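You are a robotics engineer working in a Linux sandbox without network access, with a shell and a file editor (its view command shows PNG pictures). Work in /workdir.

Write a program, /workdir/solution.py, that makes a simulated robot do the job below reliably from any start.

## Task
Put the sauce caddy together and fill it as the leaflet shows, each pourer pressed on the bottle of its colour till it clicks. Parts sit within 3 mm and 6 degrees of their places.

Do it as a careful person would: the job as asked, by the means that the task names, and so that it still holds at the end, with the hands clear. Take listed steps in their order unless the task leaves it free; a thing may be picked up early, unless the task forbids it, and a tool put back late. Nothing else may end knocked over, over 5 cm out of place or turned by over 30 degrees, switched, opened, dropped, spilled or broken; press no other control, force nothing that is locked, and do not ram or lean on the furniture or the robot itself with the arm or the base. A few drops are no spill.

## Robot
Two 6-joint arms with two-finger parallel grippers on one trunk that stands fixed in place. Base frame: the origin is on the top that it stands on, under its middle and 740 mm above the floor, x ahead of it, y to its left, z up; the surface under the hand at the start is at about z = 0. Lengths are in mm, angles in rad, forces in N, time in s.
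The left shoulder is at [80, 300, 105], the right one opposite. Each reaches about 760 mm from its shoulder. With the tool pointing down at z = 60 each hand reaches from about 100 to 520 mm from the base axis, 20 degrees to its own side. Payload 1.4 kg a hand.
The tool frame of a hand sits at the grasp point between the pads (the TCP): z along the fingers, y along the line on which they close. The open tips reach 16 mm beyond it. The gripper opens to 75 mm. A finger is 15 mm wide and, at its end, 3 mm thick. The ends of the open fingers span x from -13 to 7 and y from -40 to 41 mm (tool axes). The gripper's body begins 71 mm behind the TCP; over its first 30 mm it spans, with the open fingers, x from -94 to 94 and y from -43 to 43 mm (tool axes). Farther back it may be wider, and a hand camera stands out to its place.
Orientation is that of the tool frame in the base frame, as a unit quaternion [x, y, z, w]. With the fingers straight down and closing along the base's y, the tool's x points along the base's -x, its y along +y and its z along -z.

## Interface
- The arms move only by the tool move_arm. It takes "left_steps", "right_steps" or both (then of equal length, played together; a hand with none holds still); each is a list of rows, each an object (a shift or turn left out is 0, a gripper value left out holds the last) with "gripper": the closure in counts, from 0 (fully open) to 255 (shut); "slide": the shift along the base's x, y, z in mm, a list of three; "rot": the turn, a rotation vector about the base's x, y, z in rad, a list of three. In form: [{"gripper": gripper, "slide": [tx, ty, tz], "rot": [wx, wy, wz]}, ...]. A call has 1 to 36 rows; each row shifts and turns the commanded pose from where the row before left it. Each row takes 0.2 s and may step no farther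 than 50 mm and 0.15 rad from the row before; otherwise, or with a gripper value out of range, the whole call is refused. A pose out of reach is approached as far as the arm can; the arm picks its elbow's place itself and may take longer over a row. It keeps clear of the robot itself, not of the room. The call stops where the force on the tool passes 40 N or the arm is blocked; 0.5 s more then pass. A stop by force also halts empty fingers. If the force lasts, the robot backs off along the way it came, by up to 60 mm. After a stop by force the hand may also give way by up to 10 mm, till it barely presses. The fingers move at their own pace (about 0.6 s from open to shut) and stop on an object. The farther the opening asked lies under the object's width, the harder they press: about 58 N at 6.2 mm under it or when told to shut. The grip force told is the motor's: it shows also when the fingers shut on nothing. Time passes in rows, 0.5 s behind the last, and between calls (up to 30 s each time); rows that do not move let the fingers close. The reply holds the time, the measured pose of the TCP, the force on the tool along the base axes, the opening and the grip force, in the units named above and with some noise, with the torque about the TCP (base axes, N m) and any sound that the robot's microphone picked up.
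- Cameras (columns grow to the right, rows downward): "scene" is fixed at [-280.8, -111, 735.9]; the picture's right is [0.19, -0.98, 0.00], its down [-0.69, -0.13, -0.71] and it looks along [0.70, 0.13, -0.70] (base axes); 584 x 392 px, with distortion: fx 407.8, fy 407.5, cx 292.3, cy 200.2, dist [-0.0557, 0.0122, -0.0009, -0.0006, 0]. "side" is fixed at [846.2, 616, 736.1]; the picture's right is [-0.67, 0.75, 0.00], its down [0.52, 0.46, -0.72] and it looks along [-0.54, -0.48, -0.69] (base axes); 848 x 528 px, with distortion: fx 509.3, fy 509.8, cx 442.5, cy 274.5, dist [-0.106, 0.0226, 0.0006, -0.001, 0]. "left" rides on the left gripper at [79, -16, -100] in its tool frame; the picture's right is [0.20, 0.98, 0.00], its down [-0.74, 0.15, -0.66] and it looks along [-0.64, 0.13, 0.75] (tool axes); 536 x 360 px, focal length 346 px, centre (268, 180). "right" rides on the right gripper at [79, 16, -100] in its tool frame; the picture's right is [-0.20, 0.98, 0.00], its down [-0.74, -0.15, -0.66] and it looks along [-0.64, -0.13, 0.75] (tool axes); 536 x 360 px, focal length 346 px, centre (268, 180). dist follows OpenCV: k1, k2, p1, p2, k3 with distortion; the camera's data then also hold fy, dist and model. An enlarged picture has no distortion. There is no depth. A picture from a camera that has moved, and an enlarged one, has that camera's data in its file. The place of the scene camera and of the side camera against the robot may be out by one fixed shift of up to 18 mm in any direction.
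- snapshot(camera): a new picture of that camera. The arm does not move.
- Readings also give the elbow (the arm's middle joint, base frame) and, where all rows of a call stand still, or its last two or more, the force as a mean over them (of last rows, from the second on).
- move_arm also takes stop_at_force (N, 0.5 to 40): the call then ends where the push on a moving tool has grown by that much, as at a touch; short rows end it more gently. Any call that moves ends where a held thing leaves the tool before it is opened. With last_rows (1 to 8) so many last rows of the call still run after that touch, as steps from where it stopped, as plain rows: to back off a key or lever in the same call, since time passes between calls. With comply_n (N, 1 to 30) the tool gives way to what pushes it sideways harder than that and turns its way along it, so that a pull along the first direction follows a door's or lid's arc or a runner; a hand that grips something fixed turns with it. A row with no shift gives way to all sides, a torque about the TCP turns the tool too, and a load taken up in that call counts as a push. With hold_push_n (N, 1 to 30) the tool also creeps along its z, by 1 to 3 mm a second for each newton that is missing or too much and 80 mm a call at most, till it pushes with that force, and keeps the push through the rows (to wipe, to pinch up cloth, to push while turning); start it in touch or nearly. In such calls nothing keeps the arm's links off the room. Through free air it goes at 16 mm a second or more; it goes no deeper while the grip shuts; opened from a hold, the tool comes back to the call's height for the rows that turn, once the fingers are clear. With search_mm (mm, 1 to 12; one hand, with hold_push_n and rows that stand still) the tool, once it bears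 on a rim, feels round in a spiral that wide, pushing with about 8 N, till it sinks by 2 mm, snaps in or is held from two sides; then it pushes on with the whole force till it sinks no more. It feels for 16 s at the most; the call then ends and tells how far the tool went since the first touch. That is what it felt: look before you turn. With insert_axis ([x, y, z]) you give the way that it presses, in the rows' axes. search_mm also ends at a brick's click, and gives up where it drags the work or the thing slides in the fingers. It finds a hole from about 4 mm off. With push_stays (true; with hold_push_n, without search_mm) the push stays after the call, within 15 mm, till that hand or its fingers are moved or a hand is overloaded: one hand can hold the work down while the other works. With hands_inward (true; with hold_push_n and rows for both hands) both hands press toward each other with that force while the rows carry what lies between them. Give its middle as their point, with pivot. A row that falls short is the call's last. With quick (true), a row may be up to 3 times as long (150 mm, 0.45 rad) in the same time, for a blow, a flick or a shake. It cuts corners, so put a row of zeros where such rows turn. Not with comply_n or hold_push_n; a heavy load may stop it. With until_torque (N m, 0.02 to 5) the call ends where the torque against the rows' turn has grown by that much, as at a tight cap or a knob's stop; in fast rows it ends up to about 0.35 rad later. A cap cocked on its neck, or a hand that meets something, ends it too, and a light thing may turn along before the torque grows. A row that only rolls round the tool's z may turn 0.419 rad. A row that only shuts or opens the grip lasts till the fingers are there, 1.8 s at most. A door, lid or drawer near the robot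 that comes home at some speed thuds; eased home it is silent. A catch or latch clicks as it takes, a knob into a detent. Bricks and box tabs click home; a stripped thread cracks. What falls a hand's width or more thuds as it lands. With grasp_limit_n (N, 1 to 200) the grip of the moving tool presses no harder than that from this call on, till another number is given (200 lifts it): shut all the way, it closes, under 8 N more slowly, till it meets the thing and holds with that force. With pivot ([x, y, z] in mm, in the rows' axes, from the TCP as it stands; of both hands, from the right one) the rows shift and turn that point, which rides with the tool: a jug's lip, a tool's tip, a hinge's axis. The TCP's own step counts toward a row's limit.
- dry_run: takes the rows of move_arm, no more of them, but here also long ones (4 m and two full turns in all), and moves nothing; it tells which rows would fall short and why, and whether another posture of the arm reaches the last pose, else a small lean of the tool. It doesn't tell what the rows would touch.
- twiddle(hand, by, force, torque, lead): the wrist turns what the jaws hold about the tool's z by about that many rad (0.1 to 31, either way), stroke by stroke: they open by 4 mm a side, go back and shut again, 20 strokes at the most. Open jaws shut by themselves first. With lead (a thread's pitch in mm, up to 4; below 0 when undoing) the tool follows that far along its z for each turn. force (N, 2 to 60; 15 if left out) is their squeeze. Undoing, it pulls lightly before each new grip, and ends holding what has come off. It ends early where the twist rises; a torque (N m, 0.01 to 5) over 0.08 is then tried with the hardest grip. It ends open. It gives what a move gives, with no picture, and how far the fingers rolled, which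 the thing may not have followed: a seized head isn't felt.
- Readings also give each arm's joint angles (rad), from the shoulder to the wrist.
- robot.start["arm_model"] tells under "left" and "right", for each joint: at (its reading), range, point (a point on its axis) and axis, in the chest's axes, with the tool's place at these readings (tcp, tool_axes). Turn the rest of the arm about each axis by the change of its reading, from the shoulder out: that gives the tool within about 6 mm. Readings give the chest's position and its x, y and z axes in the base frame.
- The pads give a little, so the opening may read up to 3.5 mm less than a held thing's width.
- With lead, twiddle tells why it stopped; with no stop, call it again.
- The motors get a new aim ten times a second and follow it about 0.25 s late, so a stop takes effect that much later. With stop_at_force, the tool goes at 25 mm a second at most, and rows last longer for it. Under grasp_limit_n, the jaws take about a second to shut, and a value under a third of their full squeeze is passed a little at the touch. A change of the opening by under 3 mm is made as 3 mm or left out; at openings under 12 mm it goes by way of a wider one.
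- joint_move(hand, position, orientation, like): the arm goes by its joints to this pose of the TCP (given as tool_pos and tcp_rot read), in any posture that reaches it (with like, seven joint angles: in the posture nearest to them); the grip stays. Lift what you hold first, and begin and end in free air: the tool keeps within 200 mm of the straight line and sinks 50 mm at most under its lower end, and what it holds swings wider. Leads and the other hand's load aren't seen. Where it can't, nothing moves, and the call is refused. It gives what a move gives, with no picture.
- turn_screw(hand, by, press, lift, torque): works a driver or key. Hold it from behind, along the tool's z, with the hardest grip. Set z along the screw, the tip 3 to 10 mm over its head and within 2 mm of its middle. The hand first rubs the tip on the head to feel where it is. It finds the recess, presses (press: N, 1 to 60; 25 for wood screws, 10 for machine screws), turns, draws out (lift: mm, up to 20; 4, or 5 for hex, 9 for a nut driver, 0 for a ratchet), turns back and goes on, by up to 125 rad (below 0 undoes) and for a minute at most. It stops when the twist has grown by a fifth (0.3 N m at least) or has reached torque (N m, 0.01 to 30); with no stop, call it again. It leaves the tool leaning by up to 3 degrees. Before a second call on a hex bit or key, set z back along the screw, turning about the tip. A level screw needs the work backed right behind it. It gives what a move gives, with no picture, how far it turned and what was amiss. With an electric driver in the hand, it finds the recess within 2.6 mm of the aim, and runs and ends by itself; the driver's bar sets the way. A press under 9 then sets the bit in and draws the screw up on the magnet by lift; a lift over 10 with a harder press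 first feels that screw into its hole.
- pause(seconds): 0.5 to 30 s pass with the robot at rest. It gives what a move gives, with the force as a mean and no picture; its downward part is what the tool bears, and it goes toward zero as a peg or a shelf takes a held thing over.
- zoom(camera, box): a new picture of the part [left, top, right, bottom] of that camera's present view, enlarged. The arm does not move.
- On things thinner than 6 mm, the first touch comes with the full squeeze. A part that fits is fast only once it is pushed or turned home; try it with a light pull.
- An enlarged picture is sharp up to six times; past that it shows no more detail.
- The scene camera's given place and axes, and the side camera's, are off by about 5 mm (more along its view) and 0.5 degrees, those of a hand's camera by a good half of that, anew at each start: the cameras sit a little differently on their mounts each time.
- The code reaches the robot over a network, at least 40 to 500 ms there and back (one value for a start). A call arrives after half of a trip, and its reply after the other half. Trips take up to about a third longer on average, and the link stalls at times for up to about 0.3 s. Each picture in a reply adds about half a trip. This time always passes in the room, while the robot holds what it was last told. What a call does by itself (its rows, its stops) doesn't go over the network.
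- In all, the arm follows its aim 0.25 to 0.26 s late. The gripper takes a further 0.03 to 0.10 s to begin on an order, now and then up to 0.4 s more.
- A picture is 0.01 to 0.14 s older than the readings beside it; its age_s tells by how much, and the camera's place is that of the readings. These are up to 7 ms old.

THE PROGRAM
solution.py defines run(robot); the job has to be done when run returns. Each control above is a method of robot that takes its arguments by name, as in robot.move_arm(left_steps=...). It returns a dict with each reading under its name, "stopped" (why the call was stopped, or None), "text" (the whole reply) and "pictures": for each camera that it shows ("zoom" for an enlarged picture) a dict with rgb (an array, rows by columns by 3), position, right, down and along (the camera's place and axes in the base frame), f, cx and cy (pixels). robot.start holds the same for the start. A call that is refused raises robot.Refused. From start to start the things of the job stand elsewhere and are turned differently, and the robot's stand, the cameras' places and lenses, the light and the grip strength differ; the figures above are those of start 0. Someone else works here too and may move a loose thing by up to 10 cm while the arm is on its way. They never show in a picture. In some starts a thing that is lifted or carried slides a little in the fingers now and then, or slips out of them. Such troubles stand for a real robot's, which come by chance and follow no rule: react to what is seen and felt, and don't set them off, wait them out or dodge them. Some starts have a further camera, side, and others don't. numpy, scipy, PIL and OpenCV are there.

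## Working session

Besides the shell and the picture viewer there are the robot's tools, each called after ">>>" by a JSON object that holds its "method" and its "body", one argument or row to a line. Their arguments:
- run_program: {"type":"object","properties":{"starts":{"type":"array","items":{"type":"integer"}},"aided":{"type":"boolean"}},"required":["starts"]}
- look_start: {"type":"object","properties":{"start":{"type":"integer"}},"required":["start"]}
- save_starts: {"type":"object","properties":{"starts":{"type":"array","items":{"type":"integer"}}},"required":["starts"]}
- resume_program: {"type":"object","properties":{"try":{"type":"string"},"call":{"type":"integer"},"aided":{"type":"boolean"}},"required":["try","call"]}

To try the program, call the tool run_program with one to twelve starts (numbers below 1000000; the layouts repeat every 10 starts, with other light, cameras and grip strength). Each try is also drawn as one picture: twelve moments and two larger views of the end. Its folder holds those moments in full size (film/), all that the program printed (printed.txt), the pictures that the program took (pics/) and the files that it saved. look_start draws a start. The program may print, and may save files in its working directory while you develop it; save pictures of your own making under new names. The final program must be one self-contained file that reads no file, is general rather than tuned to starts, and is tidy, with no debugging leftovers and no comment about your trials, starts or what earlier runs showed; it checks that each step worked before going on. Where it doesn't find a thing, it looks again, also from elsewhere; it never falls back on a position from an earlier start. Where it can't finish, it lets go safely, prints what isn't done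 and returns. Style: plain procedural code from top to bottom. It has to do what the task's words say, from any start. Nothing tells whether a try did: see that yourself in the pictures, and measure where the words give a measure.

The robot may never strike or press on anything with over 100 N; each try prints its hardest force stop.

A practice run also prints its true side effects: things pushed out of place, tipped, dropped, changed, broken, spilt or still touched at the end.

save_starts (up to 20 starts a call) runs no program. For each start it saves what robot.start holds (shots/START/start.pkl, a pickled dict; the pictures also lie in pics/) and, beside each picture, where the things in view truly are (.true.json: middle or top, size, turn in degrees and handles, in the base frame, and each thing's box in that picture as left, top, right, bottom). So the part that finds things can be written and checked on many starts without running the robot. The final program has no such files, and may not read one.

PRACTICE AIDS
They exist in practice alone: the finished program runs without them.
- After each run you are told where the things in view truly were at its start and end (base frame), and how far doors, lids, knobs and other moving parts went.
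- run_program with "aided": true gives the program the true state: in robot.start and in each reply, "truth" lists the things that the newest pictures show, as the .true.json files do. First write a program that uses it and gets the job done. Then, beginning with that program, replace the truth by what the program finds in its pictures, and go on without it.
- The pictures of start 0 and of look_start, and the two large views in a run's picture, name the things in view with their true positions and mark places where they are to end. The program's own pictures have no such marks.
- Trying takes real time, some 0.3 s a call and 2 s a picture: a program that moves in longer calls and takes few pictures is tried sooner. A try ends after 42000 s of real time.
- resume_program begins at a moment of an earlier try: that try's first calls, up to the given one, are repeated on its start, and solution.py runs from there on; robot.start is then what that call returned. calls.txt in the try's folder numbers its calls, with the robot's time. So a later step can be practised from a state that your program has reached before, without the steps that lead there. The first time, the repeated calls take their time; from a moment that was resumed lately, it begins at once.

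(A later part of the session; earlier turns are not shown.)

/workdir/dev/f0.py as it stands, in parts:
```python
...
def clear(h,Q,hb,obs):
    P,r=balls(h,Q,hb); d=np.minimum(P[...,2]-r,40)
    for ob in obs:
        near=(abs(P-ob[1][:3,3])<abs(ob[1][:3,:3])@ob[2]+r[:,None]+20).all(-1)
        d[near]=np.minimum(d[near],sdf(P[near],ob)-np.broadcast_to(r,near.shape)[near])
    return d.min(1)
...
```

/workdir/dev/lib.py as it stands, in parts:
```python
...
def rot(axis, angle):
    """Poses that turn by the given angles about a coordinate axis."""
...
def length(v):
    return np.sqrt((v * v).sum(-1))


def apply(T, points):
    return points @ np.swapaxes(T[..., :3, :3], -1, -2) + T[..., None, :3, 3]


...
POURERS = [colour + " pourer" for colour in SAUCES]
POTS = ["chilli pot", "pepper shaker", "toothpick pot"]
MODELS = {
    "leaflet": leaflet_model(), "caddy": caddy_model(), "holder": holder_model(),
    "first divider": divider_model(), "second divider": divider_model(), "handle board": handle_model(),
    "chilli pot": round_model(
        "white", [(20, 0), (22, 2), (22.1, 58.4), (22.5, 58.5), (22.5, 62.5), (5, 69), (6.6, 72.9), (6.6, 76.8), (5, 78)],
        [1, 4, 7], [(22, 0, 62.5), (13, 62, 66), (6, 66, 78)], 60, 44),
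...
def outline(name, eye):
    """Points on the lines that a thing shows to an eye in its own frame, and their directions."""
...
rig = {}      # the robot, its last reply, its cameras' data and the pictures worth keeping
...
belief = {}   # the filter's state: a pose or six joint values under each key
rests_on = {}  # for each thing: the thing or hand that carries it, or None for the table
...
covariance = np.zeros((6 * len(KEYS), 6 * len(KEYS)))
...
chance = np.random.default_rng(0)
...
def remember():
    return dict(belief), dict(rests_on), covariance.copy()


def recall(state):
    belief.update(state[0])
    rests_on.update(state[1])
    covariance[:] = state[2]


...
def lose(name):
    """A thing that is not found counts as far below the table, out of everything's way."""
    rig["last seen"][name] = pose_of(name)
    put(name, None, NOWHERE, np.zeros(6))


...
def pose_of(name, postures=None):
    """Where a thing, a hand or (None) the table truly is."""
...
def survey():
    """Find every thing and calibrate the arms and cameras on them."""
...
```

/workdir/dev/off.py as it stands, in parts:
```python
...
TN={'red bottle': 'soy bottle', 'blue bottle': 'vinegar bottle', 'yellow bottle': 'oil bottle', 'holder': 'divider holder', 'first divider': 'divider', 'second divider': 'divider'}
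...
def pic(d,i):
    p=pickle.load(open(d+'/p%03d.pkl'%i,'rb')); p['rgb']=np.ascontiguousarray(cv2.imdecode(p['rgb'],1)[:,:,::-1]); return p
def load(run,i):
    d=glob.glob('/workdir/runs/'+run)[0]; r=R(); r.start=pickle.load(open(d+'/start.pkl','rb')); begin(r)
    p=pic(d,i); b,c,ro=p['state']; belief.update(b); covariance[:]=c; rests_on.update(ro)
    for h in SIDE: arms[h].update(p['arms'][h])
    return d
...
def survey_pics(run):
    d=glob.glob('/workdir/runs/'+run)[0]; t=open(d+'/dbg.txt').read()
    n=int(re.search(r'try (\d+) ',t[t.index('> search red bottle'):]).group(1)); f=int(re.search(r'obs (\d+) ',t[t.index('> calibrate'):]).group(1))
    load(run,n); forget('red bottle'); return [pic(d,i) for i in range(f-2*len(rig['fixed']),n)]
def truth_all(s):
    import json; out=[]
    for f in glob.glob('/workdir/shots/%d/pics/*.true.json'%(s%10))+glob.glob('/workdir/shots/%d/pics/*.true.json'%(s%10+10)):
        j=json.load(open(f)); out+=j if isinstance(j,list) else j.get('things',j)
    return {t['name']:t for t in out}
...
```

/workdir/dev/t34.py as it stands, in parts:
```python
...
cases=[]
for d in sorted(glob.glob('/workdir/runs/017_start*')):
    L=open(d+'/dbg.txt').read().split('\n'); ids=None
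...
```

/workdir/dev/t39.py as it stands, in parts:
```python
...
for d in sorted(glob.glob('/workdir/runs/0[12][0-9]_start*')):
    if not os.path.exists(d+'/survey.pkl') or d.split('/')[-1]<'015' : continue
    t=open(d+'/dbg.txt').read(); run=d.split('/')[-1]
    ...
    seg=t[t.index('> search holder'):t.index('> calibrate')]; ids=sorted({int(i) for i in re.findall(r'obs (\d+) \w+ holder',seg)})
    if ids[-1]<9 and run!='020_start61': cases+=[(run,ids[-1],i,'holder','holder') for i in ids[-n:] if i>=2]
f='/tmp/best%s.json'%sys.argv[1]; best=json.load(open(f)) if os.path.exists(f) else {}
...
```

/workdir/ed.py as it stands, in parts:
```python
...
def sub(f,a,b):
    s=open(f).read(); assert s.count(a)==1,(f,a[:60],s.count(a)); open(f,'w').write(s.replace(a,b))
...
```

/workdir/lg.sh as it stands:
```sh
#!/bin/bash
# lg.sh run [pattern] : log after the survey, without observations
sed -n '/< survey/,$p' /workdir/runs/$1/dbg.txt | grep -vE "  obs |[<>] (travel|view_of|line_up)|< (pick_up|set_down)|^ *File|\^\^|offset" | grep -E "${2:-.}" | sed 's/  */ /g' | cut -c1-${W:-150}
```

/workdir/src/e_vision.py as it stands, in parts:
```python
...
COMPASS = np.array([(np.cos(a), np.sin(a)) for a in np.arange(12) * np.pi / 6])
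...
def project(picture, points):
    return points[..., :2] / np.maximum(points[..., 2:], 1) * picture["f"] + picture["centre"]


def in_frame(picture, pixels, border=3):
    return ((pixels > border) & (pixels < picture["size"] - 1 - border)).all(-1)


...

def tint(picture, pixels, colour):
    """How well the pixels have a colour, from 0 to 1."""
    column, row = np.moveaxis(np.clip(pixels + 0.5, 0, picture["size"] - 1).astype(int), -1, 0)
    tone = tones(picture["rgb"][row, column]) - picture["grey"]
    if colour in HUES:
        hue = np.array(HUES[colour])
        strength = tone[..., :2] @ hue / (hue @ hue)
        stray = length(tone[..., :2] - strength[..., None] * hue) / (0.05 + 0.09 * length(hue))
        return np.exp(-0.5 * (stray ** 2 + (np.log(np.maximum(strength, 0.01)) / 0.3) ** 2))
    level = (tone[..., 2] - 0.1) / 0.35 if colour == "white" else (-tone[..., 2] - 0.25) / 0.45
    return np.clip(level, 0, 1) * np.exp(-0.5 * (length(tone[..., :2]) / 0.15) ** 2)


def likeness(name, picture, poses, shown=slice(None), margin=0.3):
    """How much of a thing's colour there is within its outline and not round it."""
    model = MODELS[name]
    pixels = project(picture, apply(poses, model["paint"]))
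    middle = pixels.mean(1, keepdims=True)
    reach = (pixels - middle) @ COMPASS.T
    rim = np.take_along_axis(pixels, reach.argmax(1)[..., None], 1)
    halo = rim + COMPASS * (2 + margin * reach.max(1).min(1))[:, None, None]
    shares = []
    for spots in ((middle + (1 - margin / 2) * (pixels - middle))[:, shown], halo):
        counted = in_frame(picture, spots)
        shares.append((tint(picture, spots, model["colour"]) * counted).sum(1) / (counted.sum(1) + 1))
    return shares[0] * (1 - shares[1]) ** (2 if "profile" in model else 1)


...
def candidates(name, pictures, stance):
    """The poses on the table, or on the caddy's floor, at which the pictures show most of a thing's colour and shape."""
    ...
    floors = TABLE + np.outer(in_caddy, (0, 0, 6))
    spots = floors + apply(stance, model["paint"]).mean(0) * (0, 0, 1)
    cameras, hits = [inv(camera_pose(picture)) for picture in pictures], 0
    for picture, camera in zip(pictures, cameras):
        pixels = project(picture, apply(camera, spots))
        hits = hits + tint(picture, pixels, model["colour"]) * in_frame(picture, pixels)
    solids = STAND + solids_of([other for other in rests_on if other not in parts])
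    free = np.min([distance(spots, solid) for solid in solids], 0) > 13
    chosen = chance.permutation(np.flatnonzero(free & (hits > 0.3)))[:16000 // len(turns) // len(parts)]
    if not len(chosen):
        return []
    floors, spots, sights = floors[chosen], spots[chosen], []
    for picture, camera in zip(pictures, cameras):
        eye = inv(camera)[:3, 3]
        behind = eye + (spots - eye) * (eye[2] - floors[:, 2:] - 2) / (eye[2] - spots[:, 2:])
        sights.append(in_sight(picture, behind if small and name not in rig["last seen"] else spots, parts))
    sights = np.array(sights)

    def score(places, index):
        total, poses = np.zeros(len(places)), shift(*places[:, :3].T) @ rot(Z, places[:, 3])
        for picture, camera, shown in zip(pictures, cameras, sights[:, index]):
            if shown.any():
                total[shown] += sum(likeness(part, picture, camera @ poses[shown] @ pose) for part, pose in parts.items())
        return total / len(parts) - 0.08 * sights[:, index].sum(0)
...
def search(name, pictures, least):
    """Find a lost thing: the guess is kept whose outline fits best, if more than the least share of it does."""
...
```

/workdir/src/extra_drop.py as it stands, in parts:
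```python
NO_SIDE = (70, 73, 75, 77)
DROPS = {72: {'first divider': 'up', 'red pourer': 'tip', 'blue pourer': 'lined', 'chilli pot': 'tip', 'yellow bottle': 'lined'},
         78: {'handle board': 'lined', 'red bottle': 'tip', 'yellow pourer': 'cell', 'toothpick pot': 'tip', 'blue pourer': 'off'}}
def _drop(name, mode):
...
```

View /workdir/m.png

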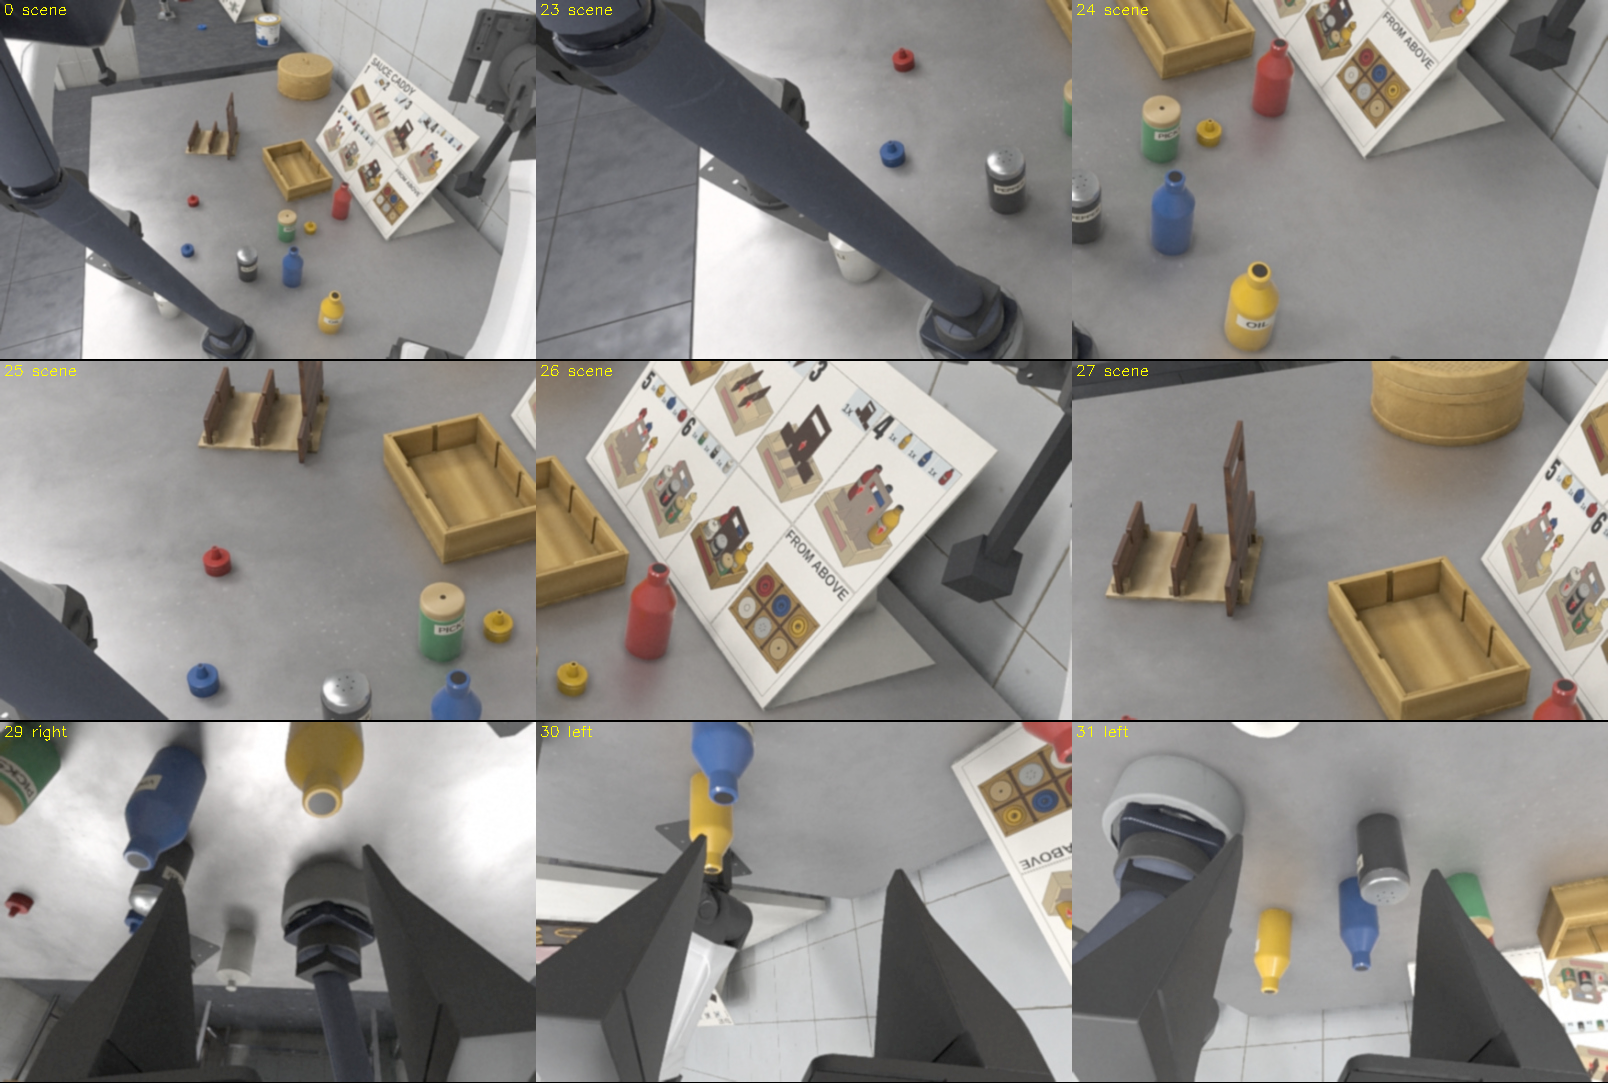

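```bash
cd /workdir && cp -r src src_024 && cat > e_tmp.py <<'EOF'
from ed import *
sub('e_vision.py', '''def likeness(name, picture, poses, shown=slice(None), margin=0.3):
    """How much of a thing's colour there is within its outline and not round it."""
    model = MODELS[name]
''', '''def edge_maps(picture):
    """For each of six directions, how near each pixel is to an edge that runs across it, from 0 to 255."""
    if "edges" not in picture:
        level = np.log(picture["rgb"].mean(-1, dtype="f4") + 20)
        slopes = np.stack([cv2.Sobel(level, -1, *order) for order in ((1, 0), (0, 1))], -1) / 4
        parts = abs(slopes @ COMPASS[:6].T.astype("f4"))
        across = np.maximum(parts - 1.5 * np.roll(parts, 3, -1), 0) ** 2
        strength = (255 * across / (across + 0.045 ** 2)).astype("u1")
        picture["edges"] = cv2.GaussianBlur(cv2.dilate(strength, np.ones((5, 5))), (0, 0), 2)
    return picture["edges"]


def contour_likeness(name, picture, poses):
    """How much of a round thing's contour has edges along it, and not across it."""
    points, directions = (part[::5] for part in outline(name, np.array([300.0, 0, 300])))
    eyes = -(poses[:, None, :3, 3] @ poses[:, :3, :3])[:, 0]
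    facing = poses @ rot(Z, np.arctan2(eyes[:, 1], eyes[:, 0]))
    pixels = project(picture, apply(facing, points))
    tangents = project(picture, apply(facing, points + directions)) - pixels
    way = np.round(np.arctan2(tangents[..., 1], tangents[..., 0]) * 6 / np.pi).astype(int)
    column, row = cell_of(picture, pixels)
    maps = edge_maps(picture)
    marks = (maps[row, column, (way + 3) % 6] / 255 - maps[row, column, way % 6] / 255) * in_frame(picture, pixels)
    return 2 * np.maximum(marks.mean(1), 0) ** 2


def likeness(name, picture, poses, shown=slice(None), margin=0.3):
    """How much of a thing's colour there is within its outline and not round it; white is told by its contour."""
    model = MODELS[name]
    if model["colour"] == "white" and "profile" in model:
        return contour_likeness(name, picture, poses)
''')
sub('e_vision.py', '''def tint(picture, pixels, colour):
    """How well the pixels have a colour, from 0 to 1."""
    column, row = np.moveaxis(np.clip(pixels + 0.5, 0, picture["size"] - 1).astype(int), -1, 0)
''', '''def cell_of(picture, pixels):
    return np.moveaxis(np.clip(pixels + 0.5, 0, picture["size"] - 1).astype(int), -1, 0)


def tint(picture, pixels, colour):
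    """How well the pixels have a colour, from 0 to 1."""
    column, row = cell_of(picture, pixels)
''')
sub('e_vision.py', '''                column, row = np.moveaxis(np.clip(pixels + 0.5, 0, picture["size"] - 1).astype(int), -1, 0)
                total''', '''                column, row = cell_of(picture, pixels)
                total''')
sub('e_vision.py', '''    chosen = chance.permutation(np.flatnonzero(free & (hits > 0.3)))[:16000 // len(turns) // len(parts)]
''', '''    chosen = chance.permutation(np.flatnonzero(free & ((hits > 0.3) | (model["colour"] == "white"))))
    if name in rig["last seen"]:
        chosen = chosen[np.argsort(length(spots[chosen] - rig["last seen"][name][:3, 3]))]
    chosen = chosen[:16000 // len(turns) // len(parts)]
''')
EOF
python3 e_tmp.py && ./build.sh dbg extra_drop.py && cat two.sh && cd dev && cat > t43.py <<'EOF'
import sys,time,os
from off import *
lib.say=lambda *a: None
lib.close_ups=lambda names: []
runs=sorted(glob.glob('/workdir/runs/02[04]_start*'))+sorted(glob.glob('/workdir/runs/017_start*'))
part=int(sys.argv[1]); name=sys.argv[2] if len(sys.argv)>2 else 'chilli pot'
for d in runs[part::2]:
    run=os.path.basename(d); s=int(run.split('start')[1])
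    if not os.path.exists(d+'/survey.pkl') or run=='020_start61': continue
    t=open(d+'/dbg.txt').read()
    tt=t[:t.index('> search red bottle')]
    m=t[t.index('> search chilli'):]; m=m[:m.index('< search')]
    f=int(re.search(r'obs (\d+) ',t[t.index('> calibrate'):]).group(1))
    load(run,f); b,c,ro,ar=pickle.load(open(d+'/survey.pkl','rb')); belief.update(b); covariance[:]=c; rests_on.update(ro)
    pics=[]
    for i in range(200):
        p=pic(d,i)
        if p['state'][0]['red bottle'][2,3]>-100: break
        if p['state'][0]['caddy'][2,3]>-100 and p['state'][0]['holder'][2,3]>-100: pics.append(p)
    T=truth_all(s); true=np.array(T[TN.get(name,name)]['centre'][:2])+pose_of('pepper shaker')[:2,3]-T['pepper shaker']['centre'][:2]
    lose(name); rig['last seen'].clear(); o=[]
    for ps_ in (pics,[p for p in pics if p['camera']!='side']):
        t0=time.time(); C=candidates(name,ps_,np.eye(4)); e=[length(P[:2,3]-true) for P in C]
        k=int(np.argmin(e)) if e and min(e)<15 else -1; st=remember(); t1=time.time()
        r=search(name,ps_,0.62); o.append('n %d rank %d err %.0f t %.0f found %s %.0f'%(len(ps_),k,min(e+[999]),t1-t0,r,length(pose_of(name)[:2,3]-true))); recall(st)
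    print(run,' | '.join(o),flush=True)
EOF
(timeout 560 python3 t43.py 0 > a.txt 2>&1 & timeout 560 python3 t43.py 1 > b.txt 2>&1; wait); cat a.txt b.txt
```

```text
#!/bin/bash
# two.sh script [args]: run halves 0 and 1 in parallel
cd /workdir/dev; s=$1; shift
OMP_NUM_THREADS=1 python3 $s 0 "$@" > /tmp/a.txt 2>&1 & OMP_NUM_THREADS=1 python3 $s 1 "$@" > /tmp/b.txt 2>&1; wait; cat /tmp/a.txt /tmp/b.txt
020_start45 n 40 rank 0 err 1 t 4 found True 1 | n 31 rank 0 err 1 t 2 found True 1
020_start56 n 40 rank 0 err 2 t 4 found True 3 | n 31 rank -1 err 179 t 2 found False 213
020_start63 n 40 rank 0 err 2 t 4 found True 2 | n 31 rank 0 err 2 t 3 found True 2
020_start67 n 40 rank 0 err 1 t 3 found True 1 | n 31 rank 0 err 1 t 2 found True 1
024_start56 n 40 rank 0 err 2 t 3 found True 3 | n 31 rank 0 err 3 t 2 found True 3
024_start63 n 40 rank 0 err 1 t 3 found True 1 | n 31 rank 0 err 1 t 3 found True 1
024_start72 n 40 rank 0 err 0 t 3 found True 1 | n 31 rank 0 err 1 t 2 found True 1
024_start78 n 39 rank 0 err 1 t 3 found True 1 | n 30 rank 0 err 2 t 2 found True 1
017_start42 n 40 rank 0 err 1 t 3 found True 1 | n 31 rank 0 err 1 t 2 found True 1
017_start47 n 40 rank 0 err 0 t 4 found True 1 | n 31 rank 0 err 1 t 2 found True 1
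017_start51 n 39 rank 0 err 3 t 4 found True 3 | n 30 rank 0 err 2 t 2 found True 3
020_start49 n 40 rank 0 err 5 t 4 found True 4 | n 31 rank 0 err 4 t 2 found True 4
020_start60 n 40 rank 0 err 1 t 3 found True 1 | n 31 rank 0 err 1 t 2 found True 1
020_start62 n 40 rank 0 err 1 t 3 found True 1 | n 31 rank 0 err 1 t 2 found True 1
020_start64 n 40 rank 0 err 1 t 3 found True 0 | n 31 rank 0 err 1 t 2 found True 0
020_start68 n 39 rank 0 err 1 t 3 found True 1 | n 30 rank 0 err 1 t 2 found True 1
024_start61 n 38 rank 0 err 2 t 4 found True 2 | n 30 rank 0 err 2 t 3 found True 2
024_start70 n 30 rank 4 err 9 t 2 found True 3 | n 30 rank 5 err 6 t 2 found True 3
024_start73 n 31 rank 0 err 1 t 3 found True 1 | n 31 rank 0 err 1 t 2 found True 1
017_start38 n 40 rank 0 err 2 t 3 found True 2 | n 31 rank 0 err 1 t 2 found True 1
017_start49 n 40 rank 0 err 5 t 3 found True 4 | n 31 rank 0 err 4 t 2 found True 4
017_start56 n 40 rank 0 err 3 t 4 found True 3 | n 31 rank 0 err 3 t 3 found True 3
```

```bash
cd /workdir && W=140 ./lg.sh 024_start72 'SETBACK|JUMP|DROP|lose|guess|search|recover|STOPPED|still_there|KEY|plan' | cut -c1-140 | head -70; grep -n 'STOPPED' -B6 -A3 runs/024_start72/dbg.txt | grep -v obs | cut -c1-200 | head -30
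```

```text
 156 plan first divider left cost 0.5 tilt 10 [-22. 0. 33.]
 202 DROP first divider up
 203 JUMP first divider [ -2.4 0.2 -21.3] on left at [505.0, 487.0, 25.0] tilt 0
 206 > lose first divider
 206 < lose None cpu 0.0
 206 SETBACK dropped first divider
 206 > recover
 211 > still_there caddy
 211 < still_there True cpu 0.2
 211 > still_there holder
 211 < still_there True cpu 0.3
 211 > still_there chilli pot
 211 < still_there True cpu 0.5
 211 > still_there pepper shaker
 211 < still_there True cpu 0.3
 211 > still_there toothpick pot
 211 < still_there True cpu 0.2
 211 > still_there red bottle
 211 < still_there True cpu 0.3
 211 > still_there red pourer
 211 < still_there True cpu 0.2
 211 > still_there blue bottle
 211 < still_there True cpu 0.2
 211 > still_there blue pourer
 211 < still_there True cpu 0.2
 211 > still_there yellow bottle
 211 < still_there True cpu 0.1
 211 > still_there yellow pourer
 211 < still_there True cpu 0.2
 211 > search first divider
 211 guess first divider holder lean 0 [501.7 489.9 5.2] 0.8437782832541346
 211 < search True cpu 0.1
 211 < recover None cpu 3.1
 211 plan first divider left cost 0.5 tilt 10 [-22. 0. 33.]
 222 JUMP first divider [ 2.5 -0.3 20.8] on holder at [505.0, 487.0, 25.0] tilt 0
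 243 JUMP first divider [-2. 4.5 -1.2] on left at [348.0, 95.0, 80.0] tilt 1
 283 STOPPED stopped in row 3 (left hand): touch
 286 plan second divider left cost 0.6 tilt 15 [-22. 0. 33.]
 349 STOPPED stopped in row 3 (left hand): touch
 352 plan handle board left cost 0.8 tilt 20 [-37. 0. 95.]
 368 JUMP handle board [ -5.3 -1.8 -13.5] on left at [560.0, 375.0, 88.0] tilt 0
 377 JUMP handle board [ 3.5 8.9 -0.7] on left at [330.0, 127.0, 121.0] tilt 0
 381 JUMP handle board [ 4.3 -4.4 14.5] on left at [335.0, 121.0, 127.0] tilt 0
 418 plan red bottle left cost 0.9 tilt 20 [ 0. 0. 64.]
 460 plan red bottle left cost 0.6 tilt 10 [ 0. 0. 64.]
 490 plan blue bottle left cost 1.3 tilt 0 [ 0. 0. 64.]
 548 STOPPED stopped in row 2 (left hand): touch
 551 plan yellow bottle left cost 1.2 tilt 30 [ 0. 0. 64.]
 586 DROP yellow bottle lined
 587 JUMP yellow bottle [ -0.5 -0.2 -46.7] on left at [279.0, 155.0, 58.0] tilt 0
 589 > lose yellow bottle
 589 < lose None cpu 0.0
 589 SETBACK dropped yellow bottle
 589 > recover
 595 > still_there caddy
 595 < still_there True cpu 0.4
 595 > still_there holder
 595 < still_there True cpu 0.2
 595 > still_there chilli pot
 595 < still_there True cpu 0.4
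 595 > still_there pepper shaker
 595 < still_there True cpu 0.3
 595 > still_there toothpick pot
 595 < still_there True cpu 0.2
 595 > still_there red pourer
 595 < still_there True cpu 0.2
 595 > still_there blue pourer
 595 < still_there True cpu 0.2
 595 > still_there yellow pourer
 595 < still_there True cpu 0.2
444- 276  feel first divider bel [-0.1  0.6 37.9] lean 0.0 true [-0.3  1.2 38. ] tilt 1 0 F [-2.4  1.3  3.6]
445- 278  feel first divider bel [ 0.8  0.2 35.8] lean 0.2 true [-0.3 -0.8 36. ] tilt 1 0 F [-0.1 -0.5  1.7]
446- 279  feel first divider bel [ 0.7  0.1 34.3] lean 0.2 true [-0.3 -0.8 34. ] tilt 1 0 F [ 0.6 -0.6  0.4]
447- 281 lowered first divider bel [0.9 0.5 4.7] lean 0.4 true [-0.3  0.2  5. ] tilt 1 0 F [1.  0.5 1.1]
448- 281 < lead_in None cpu 1.3
449- 281 > set_down first divider caddy
450: 283 STOPPED stopped in row 3 (left hand): touch
451- 283 seated first divider bel [0.9 0.3 0.7] lean 0.3 true [-0.3 -0.8  1. ] tilt 1 0 F [-0.1  0.7  0. ]
--
500- 342  feel second divider bel [ 0.2  0.3 36.5] lean 0.2 true [ 0.4 -0.2 36. ] tilt 0 0 F [ 0.2 -0.1  1.1]
501- 344  feel second divider bel [-0.3 -0.6 35. ] lean 0.2 true [-0.6 -0.2 34. ] tilt 0 0 F [-0.4  0.4  0.6]
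502- 345  feel second divider bel [ 0.3  0.8 33.8] lean 0.2 true [-0.6 -0.2 33. ] tilt 0 0 F [ 0.6 -1.1  0.2]
503- 347 lowered second divider bel [0.  0.5 4.5] lean 0.2 true [-0.6 -0.2  4. ] tilt 0 0 F [-1.1  0.2  0.7]
504- 347 < lead_in None cpu 1.0
505- 347 > set_down second divider caddy
506: 349 STOPPED stopped in row 3 (left hand): touch
507- 349 seated second divider bel [-0.3  0.5  0.5] lean 0.2 true [-0.6 -0.2  0. ] tilt 0 0 F [-0.3  0.9  0.4]
--
663- 538 < lead_in None cpu 1.0
664- 538 > set_down blue bottle caddy
669: 548 STOPPED stopped in row 2 (left hand): touch
670- 548 seated blue bottle bel [-1.5  0.6  0.1] lean 0.1 true [-0.9  0.4 -0. ] tilt 0 0 F [-1.2  1.1 -0.3]
--
783- 606 JUMP yellow bottle [ 1.1 -1.8 47.8] on caddy at [279.0, 155.0, 58.0] tilt 0
784- 606 > travel left
785- 612 < travel True cpu 0.0
787- 618 gripped red pourer width 27.9 force 52.6
788- 619 DROP red pourer tip
789: 627 STOPPED stopped in row 25 (left hand): the force on the tool passed its limit at 49 N (the readings are from after the stop); the commanded pose is now the measured one
790- 627 KEY the left forearm leant on something, up to 23 N 
```

```bash
cd /workdir && sed -n '/DROP red pourer/,$p' runs/024_start72/dbg.txt | grep -vE 'still_there|travel|choose_|offset|truth' | grep -E 'red pourer|recover|SETBACK|KEY|STOP' | cut -c1-150 | head -40; echo; W=140 ./lg.sh 024_start78 'SETBACK|JUMP|DROP|> lose|guess|search|> recover|STOPPED|KEY|plan' | cut -c1-140 | head -80
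```

```text
 619 DROP red pourer tip
 627 STOPPED stopped in row 25 (left hand): the force on the tool passed its limit at 49 N (the readings are from after the stop); the commanded pose 
 627 KEY the left forearm leant on something, up to 23 N 
 627 KEY stops so far 1, the hardest at 49 N
 628 JUMP red pourer [ 18.7  16.6 -51.5] on left at [179.0, 9.0, 12.0] tilt 128
 628 KEY stops so far 1, the hardest at 49 N
 629 KEY stops so far 1, the hardest at 49 N
 631 KEY stops so far 1, the hardest at 49 N
 631 > lose red pourer
 631 SETBACK dropped red pourer
 631 > recover
 633 KEY stops so far 1, the hardest at 49 N
 641 KEY stops so far 1, the hardest at 49 N
 642 KEY stops so far 1, the hardest at 49 N
 642 > search red pourer
 642   obs 160 side red pourer OK sup 0.51 d2 2 n 119 step [ 3.6  8.2 11.2 -0.  -0.   0. ] sig [ 9.5 14.7 12. ]
 642   obs 162 side red pourer OK sup 0.53 d2 4 n 119 step [10.9 20.  18.2  0.   0.   0. ] sig [ 7.1 13.3 12. ]
 642   obs 161 side red pourer NO sup 0.50 d2 5 n 119 step [11.1 21.1 18.8 -0.   0.  -0. ] sig [ 7.1 13.3 12. ]
 642   obs 163 side red pourer NO sup 0.48 d2 3 n 119 step [ 7.  13.7 12.2 -0.   0.  -0. ] sig [ 7.1 13.3 12. ]
 642   obs 154 scene red pourer NO sup 0.46 d2 14 n 119 step [ 1.8  5.4  3.4 -0.   0.   0. ] sig [1.9 9.  7.4]
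 642   obs 156 scene red pourer NO sup 0.48 d2 8 n 119 step [ 0.5 -0.6 -1.1 -0.  -0.   0. ] sig [1.9 9.  7.4]
 642   obs 157 scene red pourer OK sup 0.51 d2 13 n 119 step [-0.3 -2.5 -3.2 -0.  -0.  -0. ] sig [1.9 9.  7.4]
 642   obs 155 scene red pourer NO sup 0.49 d2 15 n 119 step [ 1.1  3.7  1.9 -0.   0.  -0. ] sig [1.9 9.  7.4]
 642 guess red pourer None lean 0 [170.8   7.5   0. ] 0.0
 642   obs 160 side red pourer OK sup 0.66 d2 5 n 119 step [ 12.1  -2.5 -13.1   0.9   0.    0. ] sig [12.   6.9 16. ]
 642   obs 162 side red pourer OK sup 0.65 d2 3 n 119 step [ 10.7  -2.7 -13.2  -0.1   0.   -0. ] sig [12.   3.  14.6]
 642   obs 161 side red pourer OK sup 0.64 d2 6 n 119 step [ 14.6  -3.5 -18.1   0.    0.   -0. ] sig [12.   2.9 14.6]
 642   obs 163 side red pourer OK sup 0.67 d2 1 n 119 step [ 7.6 -1.9 -9.4 -0.   0.  -0. ] sig [12.   2.9 14.6]
 642   obs 154 scene red pourer OK sup 0.57 d2 15 n 119 step [ 12.4  -7.3 -13.7  -0.4   0.   -0. ] sig [7.4 4.3 8. ]
 642   obs 156 scene red pourer OK sup 0.62 d2 16 n 119 step [ 13.3  -7.7 -14.7  -0.4   0.   -0. ] sig [7.4 4.2 8.1]
 642   obs 157 scene red pourer OK sup 0.66 d2 13 n 119 step [ 6.3 -3.3 -6.7 -0.3  0.  -0. ] sig [7.4 4.2 8.1]
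 642   obs 155 scene red pourer OK sup 0.62 d2 14 n 119 step [ 3.  -1.4 -3.3 -0.3  0.  -0. ] sig [7.4 4.1 8.1]
 642 guess red pourer None lean 90 [167.6   2.4  14.5] 0.6359587534375977
 642   obs 160 side red pourer OK sup 0.56 d2 5 n 85 step [-1.2  1.6 -3.  12.7  0.   0. ] sig [11.8  7.8 15.4]
 642   obs 162 side red pourer OK sup 0.57 d2 2 n 85 step [-1.2  0.2 -1.3  1.2 -0.   0. ] sig [11.8  2.8 14.7]
 642   obs 161 side red pourer OK sup 0.52 d2 3 n 85 step [-5.3  0.3 -7.   0.5 -0.   0. ] sig [11.8  1.3 14.7]
 642   obs 163 side red pourer OK sup 0.58 d2 1 n 85 step [-0.8 -0.2 -0.7 -0.3 -0.  -0. ] sig [11.8  1.1 14.7]
 642   obs 154 scene red pourer OK sup 0.56 d2 13 n 85 step [ 1.1  1.   1.4  0.7 -0.  -0. ] sig [7.3 2.  8.8]
 642   obs 156 scene red pourer OK sup 0.62 d2 8 n 85 step [ 4.3  1.7  5.1  0.5 -0.   0. ] sig [7.3 2.1 8.8]
 642   obs 157 scene red pourer OK sup 0.64 d2 6 n 85 step [ 0.7  0.6  0.9  0.4 -0.  -0. ] sig [7.3 2.2 8.8]

 152 plan first divider left cost 0.8 tilt 20 [-22. 0. 33.]
 292 STOPPED stopped in row 3 (left hand): touch
 295 plan second divider left cost 1.3 tilt 30 [-22. 0. 33.]
 578 STOPPED stopped in row 3 (left hand): touch
 581 plan handle board left cost 2.2 tilt 40 [-37. 0. 80.]
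 617 DROP handle board lined
 620 JUMP handle board [ -0.3 -1.9 -46.4] on left at [296.0, 334.0, 81.0] tilt 0
 622 > lose handle board
 622 SETBACK dropped handle board
 622 > recover
 627 > search handle board
 627 guess handle board caddy lean 0 [295. 338.7 6.3] 0.765817302876994
 627 < search True cpu 0.3
 627 plan red bottle left cost 1.7 tilt 30 [ 0. 0. 64.]
 636 JUMP handle board [ 1.4 0.8 45.9] on caddy at [296.0, 334.0, 81.0] tilt 0
 655 DROP red bottle tip
 664 JUMP red bottle [ -7.3 35.9 -68. ] on left at [179.0, -199.0, 22.0] tilt 90
 668 > lose red bottle
 668 SETBACK dropped red bottle
 668 > recover
 676 > search red bottle
 676 guess red bottle None lean 0 [223.8 188.2 0. ] 0.0
 676 guess red bottle None lean 0 [257.4 239.6 0. ] 0.5276763968039432
 676 guess red bottle None lean 0 [ 218.4 -106.9 0. ] 0.0
 676 guess red bottle None lean 0 [118.3 62.7 0. ] 0.0
 676 guess red bottle None lean 90 [194. 184.5 22. ] 0.0
 676 guess red bottle None lean 90 [218.4 173.9 22. ] 0.0
 676 guess red bottle None lean 90 [196.1 183.7 22. ] 0.0
 676 guess red bottle None lean 90 [ 186.2 -249. 22. ] 0.8045312242920406
 676 < search True cpu 13.2
 676 plan red bottle left cost 2.8 tilt 40 [ 0. 0. 64.]
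 700 JUMP red bottle [ 6.1 -36.1 69.6] on None at [179.0, -199.0, 22.0] tilt 90
 756 plan blue bottle right cost 0.4 tilt 10 [ 0. 0. 64.]
 793 plan blue bottle left cost 0.9 tilt 0 [ 0. 0. 64.]
 839 plan yellow bottle left cost 0.5 tilt 10 [ 0. 0. 64.]
 879 plan red pourer left cost 0.9 tilt 10 [ 0. 0. 19.]
 936 KEY heard snap
 945 plan red bottle left cost 0.6 tilt 0 [ 0. 0. 64.]
 968 plan blue pourer left cost 1.6 tilt 20 [ 0. 0. 19.]
1017 DROP blue pourer off
1019 JUMP blue pourer [ 0.9 1.2 -11. ] on left at [306.0, 366.0, 118.0] tilt 17
1022 > lose blue pourer
1022 SETBACK dropped blue pourer
1022 > recover
1028 > search blue pourer
1028 guess blue pourer blue bottle lean 0 [303.9 367.6 97.4] 0.0
1028 guess blue pourer blue bottle lean 0 [298.9 370.7 92.4] 0.5954689495020625
1028 < search False cpu 1.4
1048 > search blue pourer
1048 guess blue pourer blue bottle lean 0 [303.9 367.6 97.4] 0.0
1048 guess blue pourer blue bottle lean 0 [308.9 364.5 76.5] 0.522284502046841
1048 guess blue pourer None lean 0 [329.4 514.8 0. ] 0.0
1048 guess blue pourer None lean 0 [279.2 473.2 0. ] 0.0
1048 guess blue pourer None lean 0 [319.3 472.1 0. ] 0.0
1048 guess blue pourer None lean 0 [279.1 516.4 0. ] 0.0
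1048 guess blue pourer None lean 90 [313.2 529.1 14.5] 0.0
1048 guess blue pourer None lean 90 [317.3 533.9 14.5] 0.0
1048 guess blue pourer None lean 90 [336.2 536.7 14.5] 0.0
1048 guess blue pourer None lean 90 [341.3 536.8 14.5] 0.0
1048 < search False cpu 8.6
1078 > search blue pourer
1078 guess blue pourer blue bottle lean 0 [303.9 367.6 97.4] 0.0
1078 guess blue pourer blue bottle lean 0 [303.9 367.6 97.4] 0.0
1078 guess blue pourer None lean 0 [352.9 481.2 0. ] 0.0
1078 guess blue pourer None lean 0 [334.7 527.1 0. ] 0.0
1078 guess blue pourer None lean 0 [296.1 460.1 0. ] 0.0
1078 guess blue pourer None lean 0 [385.6 515.4 0. ] 0.0
1078 guess blue pourer None lean 90 [353.4 465.4 14.5] 0.0
1078 guess blue pourer None lean 90 [317.5 534.2 14.5] 0.0
1078 guess blue pourer None lean 90 [322.5 538.4 14.5] 0.0
1078 guess blue pourer None lean 90 [350. 529.7 14.5] 0.0
1078 < search False cpu 8.5
1106 > search blue pourer
1106 guess blue pourer blue bottle lean 0 [303.8 368.2 97. ] 0.5130322635634121
1106 guess blue pourer blue bottle lean 0 [303.9 367.6 97.4] 0.0
1106 guess blue pourer None lean 0 [353.2 481.2 0. ] 0.0
1106 guess blue pourer None lean 0 [392.2 472.6 0. ] 0.0
1106 guess blue pourer None lean 0 [334.5 526.9 0. ] 0.0
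1106 guess blue pourer None lean 90 [348.7 468. 14.5] 0.0
1106 guess blue pourer None lean 90 [360.5 463.1 14.5] 0.0
```

```bash
cd /workdir && grep -h -H 'JUMP' runs/01[5-9]_*/dbg.txt runs/02[04]_*/dbg.txt | grep -v 'start7[28]' | grep -E 'on (left|right)' | sed 's#runs/##; s#/dbg.txt##; s/  */ /g' | awk '{print}' | python3 -c "
import sys,re
import numpy as np
for l in sys.stdin:
    m=re.search(r'JUMP (.*?) \[(.*?)\] on (\w+) at \[(.*?)\] tilt (\S+)',l); v=np.array(m.group(2).split(),float)
    if v[2]<-5.5 or np.hypot(v[0],v[1])>9: print(l.split(' JUMP')[0],m.group(1),v,'z',m.group(4).split(',')[2],'tilt',m.group(5))
"; grep -h -H 'left the tool' runs/0*/dbg.txt | cut -c1-220
```

```text
017_start47: 351 handle board [-9.5  2.9  3.3] z  122.0 tilt 1
017_start51: 369 handle board [-11.1  -4.8   1.5] z  124.0 tilt 2
017_start51: 696 blue bottle [  6.6 -10.8  -2.2] z  60.0 tilt 6
017_start56: 190 first divider [ -1.5  -2.3 -10.1] z  35.0 tilt 3
020_start56: 267 second divider [  0.2   0.1 -33.6] z  26.0 tilt 0
020_start60: 799 chilli pot [-17.1  -5.3 -29.6] z  39.0 tilt 0
020_start60: 800 chilli pot [ -0.    0.6 -50. ] z  39.0 tilt 0
020_start60: 810 chilli pot [-310.7   18.5   19.8] z  39.0 tilt 0
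024_start56: 465 yellow bottle [  1.   -2.8 -16.8] z  143.0 tilt 10
024_start56:1002 toothpick pot [  6.1  -3.3 -17.4] z  36.0 tilt 3
024_start61: 846 yellow pourer [-1.5  1.3 -5.7] z  113.0 tilt 2
runs/020_start56/dbg.txt: 267 STOPPED stopped in row 3 (left hand): the held thing left the tool; the commanded pose is now the measured one
runs/020_start60/dbg.txt: 799 STOPPED stopped in row 5 (left hand): the held thing left the tool; the commanded pose is now the measured one
```

```bash
cd /workdir && awk '$1>=295 && $1<420' runs/024_start78/dbg.txt | grep -v travel | cut -c1-150 | grep -vE 'obs.* (caddy|holder)' | head -70
```

```text
 295   obs 82 side first divider OK sup 0.83 d2 3 n 111 step [-0.7  0.4 -1.2 -0.2  0.1 -0. ] sig [4.9 2.  4.1]
 295   obs 81 scene first divider OK sup 0.85 d2 1 n 107 step [ 0.2 -0.2 -0.2 -0.1 -0.2 -0.1] sig [3.7 2.  3.1]
 295   obs 80 left first divider OK sup 0.84 d2 2 n 98 step [-0.4  0.1 -0.2  0.  -0.1  0. ] sig [0.9 0.4 0.7]
 295   obs 83 right first divider OK sup 0.83 d2 5 n 91 step [-0.2 -0.1  0.6  0.  -0.1  0. ] sig [1.8 1.1 0.6]
 295 placed first divider bel [-0.   0.2 -0.1] lean 0.2 true [ 0.5  0.5 -0. ] tilt 0 0
 295 < set_down None cpu 0.2
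 295 plan second divider left cost 1.3 tilt 30 [-22.   0.  33.]
 295 > pick_up second divider left
 306   obs 85 scene second divider OK sup 0.79 d2 2 n 157 step [ 0.2  0.2 -0.5 -0.2  0.2 -0. ] sig [4.6 0.6 2.7]
 306   obs 86 side second divider OK sup 0.83 d2 5 n 151 step [ 1.2  1.  -1.6  0.2 -0.3  0. ] sig [3.  1.7 3.4]
 306   obs 84 left second divider OK sup 0.82 d2 3 n 151 step [-0.6 -0.2 -0.1 -0.1 -0.   0. ] sig [0.9 0.4 0.6]
 312 gripped second divider width 5.1 force 57.8
 313 < pick_up None cpu 0.5
 313 > lead_in second divider caddy
 318   obs 89 side second divider OK sup 0.84 d2 8 n 120 step [-5.1  1.5 -1.4  0.1 -0.2 -0.1] sig [4.5 1.7 3.8]
 318   obs 88 scene second divider OK sup 0.84 d2 2 n 118 step [ 0.8 -0.7 -0.6 -0.1 -0.1 -0. ] sig [2.5 1.5 2. ]
 318   obs 87 left second divider OK sup 0.85 d2 2 n 69 step [ 0.3  0.1  0.2 -0.   0.1  0. ] sig [0.8 0.4 0.6]
 325   obs 92 side second divider OK sup 0.83 d2 4 n 117 step [-3.9  1.5 -3.  -0.   0.  -0. ] sig [4.4 1.6 3.6]
 325   obs 91 scene second divider OK sup 0.84 d2 2 n 118 step [ 0.9 -0.7 -0.9 -0.1 -0.1 -0.1] sig [2.4 1.5 1.9]
 325   obs 90 left second divider OK sup 0.85 d2 1 n 69 step [ 0.2  0.1  0.1 -0.   0.   0. ] sig [0.7 0.3 0.5]
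 329   obs 95 side second divider OK sup 0.82 d2 2 n 117 step [-1.2  0.7 -0.8  0.  -0.1  0. ] sig [4.4 1.5 3.6]
 329   obs 94 scene second divider OK sup 0.84 d2 2 n 118 step [ 1.1 -0.5 -0.9 -0.1 -0.  -0. ] sig [2.3 1.5 1.9]
 329   obs 93 left second divider OK sup 0.85 d2 1 n 69 step [ 0.2  0.   0.  -0.   0.  -0. ] sig [0.7 0.3 0.5]
 334 lined second divider bel [-0.1  0.2 46.2] lean 0.1 true [ 1.5  1.5 46. ] tilt 0 0 F [ 0.1  0.  -2.7]
 336  feel second divider bel [-0.2  0.4 45.1] lean 0.1 true [ 0.5  1.5 45. ] tilt 0 0 F [ 0.8 -0.5  0.6]
 337  feel second divider bel [ 0.1  0.4 44.2] lean 0.2 true [ 1.5  1.5 44. ] tilt 0 0 F [-1.1  0.3 -0.3]
 338  feel second divider bel [-0.6  0.5 43. ] lean 0.2 true [ 0.5  1.5 43. ] tilt 0 0 F [ 0.8 -0.5  0.7]
 340  feel second divider bel [-0.1 -0.5 41.3] lean 0.1 true [ 0.5  0.5 41. ] tilt 0 0 F [1.1 0.1 0.3]
 341  feel second divider bel [ 0.2 -0.5 40.5] lean 0.1 true [ 1.5  0.5 41. ] tilt 0 0 F [0.3 0.  0.5]
 343  feel second divider bel [-0.1  0.1 38.9] lean 0.2 true [ 1.5  0.5 39. ] tilt 0 0 F [ 1.2 -1.2  1.8]
 344  feel second divider bel [-0.3  0.6 38.5] lean 0.3 true [-0.5  0.5 39. ] tilt 0 0 F [-0.5 -1.6  4.3]
 344 lowered second divider bel [-0.3  0.6 38.5] lean 0.3 true [-0.5  0.5 39. ] tilt 0 0 F [-0.5 -1.6  4.3]
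 345 > view_of right
 350 < view_of  cpu 0.1
 350   obs 99 side second divider OK sup 0.83 d2 5 n 117 step [-4.8  1.4 -3.8  0.   0.3 -0. ] sig [4.4 1.5 3.6]
 350   obs 97 left second divider OK sup 0.85 d2 1 n 69 step [ 0.2  0.   0.  -0.   0.  -0. ] sig [0.9 0.3 0.6]
 350   obs 100 right second divider OK sup 0.79 d2 3 n 121 step [ 0.2 -0.9 -0.2  0.   0.  -0.1] sig [1.2 0.9 0.9]
 358   obs 103 side second divider OK sup 0.84 d2 3 n 115 step [-4.   1.3 -3.1  0.   0.  -0. ] sig [4.4 1.6 3.7]
 358   obs 101 left second divider OK sup 0.84 d2 0 n 69 step [ 0.2  0.  -0.1 -0.  -0.  -0. ] sig [0.8 0.3 0.5]
 358   obs 104 right second divider OK sup 0.82 d2 4 n 121 step [ 0.4 -0.4 -0.6 -0.  -0.1 -0.1] sig [1.1 0.8 0.8]
 365   obs 107 side second divider OK sup 0.83 d2 6 n 116 step [-0.8  0.9 -1.2  0.  -0.1  0.1] sig [4.4 1.6 3.6]
 365   obs 105 left second divider OK sup 0.85 d2 1 n 69 step [ 0.2  0.   0.  -0.   0.  -0. ] sig [0.7 0.3 0.5]
 365   obs 108 right second divider OK sup 0.82 d2 2 n 121 step [ 0.6 -0.  -0.4 -0.   0.  -0. ] sig [1.1 0.7 0.8]
 370 lined second divider bel [-0.1 -0.3 45.8] lean 0.2 true [ 0.5  1.5 46. ] tilt 0 0 F [-0.3  0.1 -0.7]
 371  feel second divider bel [ 0.2  0.1 44.3] lean 0.1 true [ 0.5  0.5 45. ] tilt 0 0 F [-1.1  0.2 -0.5]
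 372  feel second divider bel [ 0.2  0.3 43.9] lean 0.1 true [ 0.5  0.5 44. ] tilt 0 0 F [-0.7 -0.2  0.6]
 374  feel second divider bel [ 0.1  0.6 42.8] lean 0.1 true [ 0.5  1.5 43. ] tilt 0 0 F [-0.4 -0.6  0.7]
 375  feel second divider bel [ 0.2  0.1 41.4] lean 0.3 true [ 0.5  0.5 42. ] tilt 0 0 F [-0.2  0.1  0.8]
 377  feel second divider bel [-0.2  0.3 39.3] lean 0.3 true [ 0.5  1.5 39. ] tilt 0 0 F [ 1.1 -0.8  0.5]
 378  feel second divider bel [-0.3 -0.1 38.7] lean 0.2 true [ 0.5  1.5 39. ] tilt 0 0 F [ 0.4 -0.2  0.4]
 379  feel second divider bel [-0.3  0.2 38.3] lean 0.2 true [ 0.5  1.5 39. ] tilt 0 0 F [-2.  -0.4  3.7]
 379 lowered second divider bel [-0.3  0.2 38.3] lean 0.2 true [ 0.5  1.5 39. ] tilt 0 0 F [-2.  -0.4  3.7]
 381   obs 111 side second divider OK sup 0.83 d2 4 n 116 step [-4.6  1.4 -3.5  0.   0.1 -0. ] sig [4.5 1.6 3.7]
 381   obs 109 left second divider OK sup 0.85 d2 1 n 69 step [ 0.3  0.  -0.  -0.  -0.   0. ] sig [0.9 0.3 0.6]
 381   obs 112 right second divider OK sup 0.80 d2 1 n 121 step [ 0.3 -0.3 -0.2 -0.  -0.  -0.1] sig [1.1 0.7 0.8]
 388   obs 115 side second divider OK sup 0.83 d2 3 n 117 step [-1.1  0.7 -1.1  0.  -0.2  0.1] sig [4.3 1.5 3.5]
 388   obs 113 left second divider OK sup 0.84 d2 1 n 69 step [ 0.1  0.  -0.  -0.   0.  -0. ] sig [0.7 0.3 0.5]
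 388   obs 116 right second divider OK sup 0.83 d2 1 n 121 step [ 0.3 -0.  -0.4 -0.   0.  -0. ] sig [1.1 0.7 0.8]
 388   obs 114 scene second divider OK sup 0.84 d2 1 n 39 step [-0.3  0.4  0.5 -0.  -0.1  0. ] sig [4.2 2.5 3.3]
 395   obs 119 side second divider OK sup 0.84 d2 8 n 116 step [-5.3  1.2 -4.1  0.   0.1 -0.1] sig [4.5 1.6 3.7]
 395   obs 117 left second divider OK sup 0.84 d2 0 n 69 step [ 0.1  0.  -0.  -0.   0.   0. ] sig [0.7 0.3 0.5]
 395   obs 120 right second divider OK sup 0.83 d2 4 n 121 step [-0.  -0.4 -0.4 -0.  -0.  -0. ] sig [1.1 0.7 0.8]
 403 lined second divider bel [-0.1 -0.5 46. ] lean 0.1 true [-0.5  0.5 46. ] tilt 0 0 F [-1.8  1.  -1.5]
 404  feel second divider bel [ 0.1 -1.4 44.7] lean 0.2 true [ 0.5  0.5 44. ] tilt 0 0 F [0.2 0.1 0.2]
 405  feel second divider bel [-0.6 -0.3 43.7] lean 0.1 true [-0.5  0.5 43. ] tilt 0 0 F [ 1.7 -0.7  0.2]
 407  feel second divider bel [-0.2  0.1 43. ] lean 0.0 true [ 0.5  0.5 43. ] tilt 0 0 F [ 0.4 -0.6  0.4]
 408  feel second divider bel [-0.4  0.  41.7] lean 0.1 true [-0.5  0.5 42. ] tilt 0 0 F [ 0.2 -0.2  0.8]
 410  feel second divider bel [ 0.4 -0.4 39.4] lean 0.2 true [ 0.5  1.5 39. ] tilt 0 0 F [-0.7  0.3  0.7]
 411  feel second divider bel [-0.5  0.3 39. ] lean 0.5 true [-0.5  1.5 39. ] tilt 0 0 F [ 0.6 -1.4  3.5]
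 412  feel second divider bel [-0.3 -0.3 38.3] lean 0.7 true [-0.5  1.5 39. ] tilt 1 0 F [-1.2 -0.8  2.7]
```

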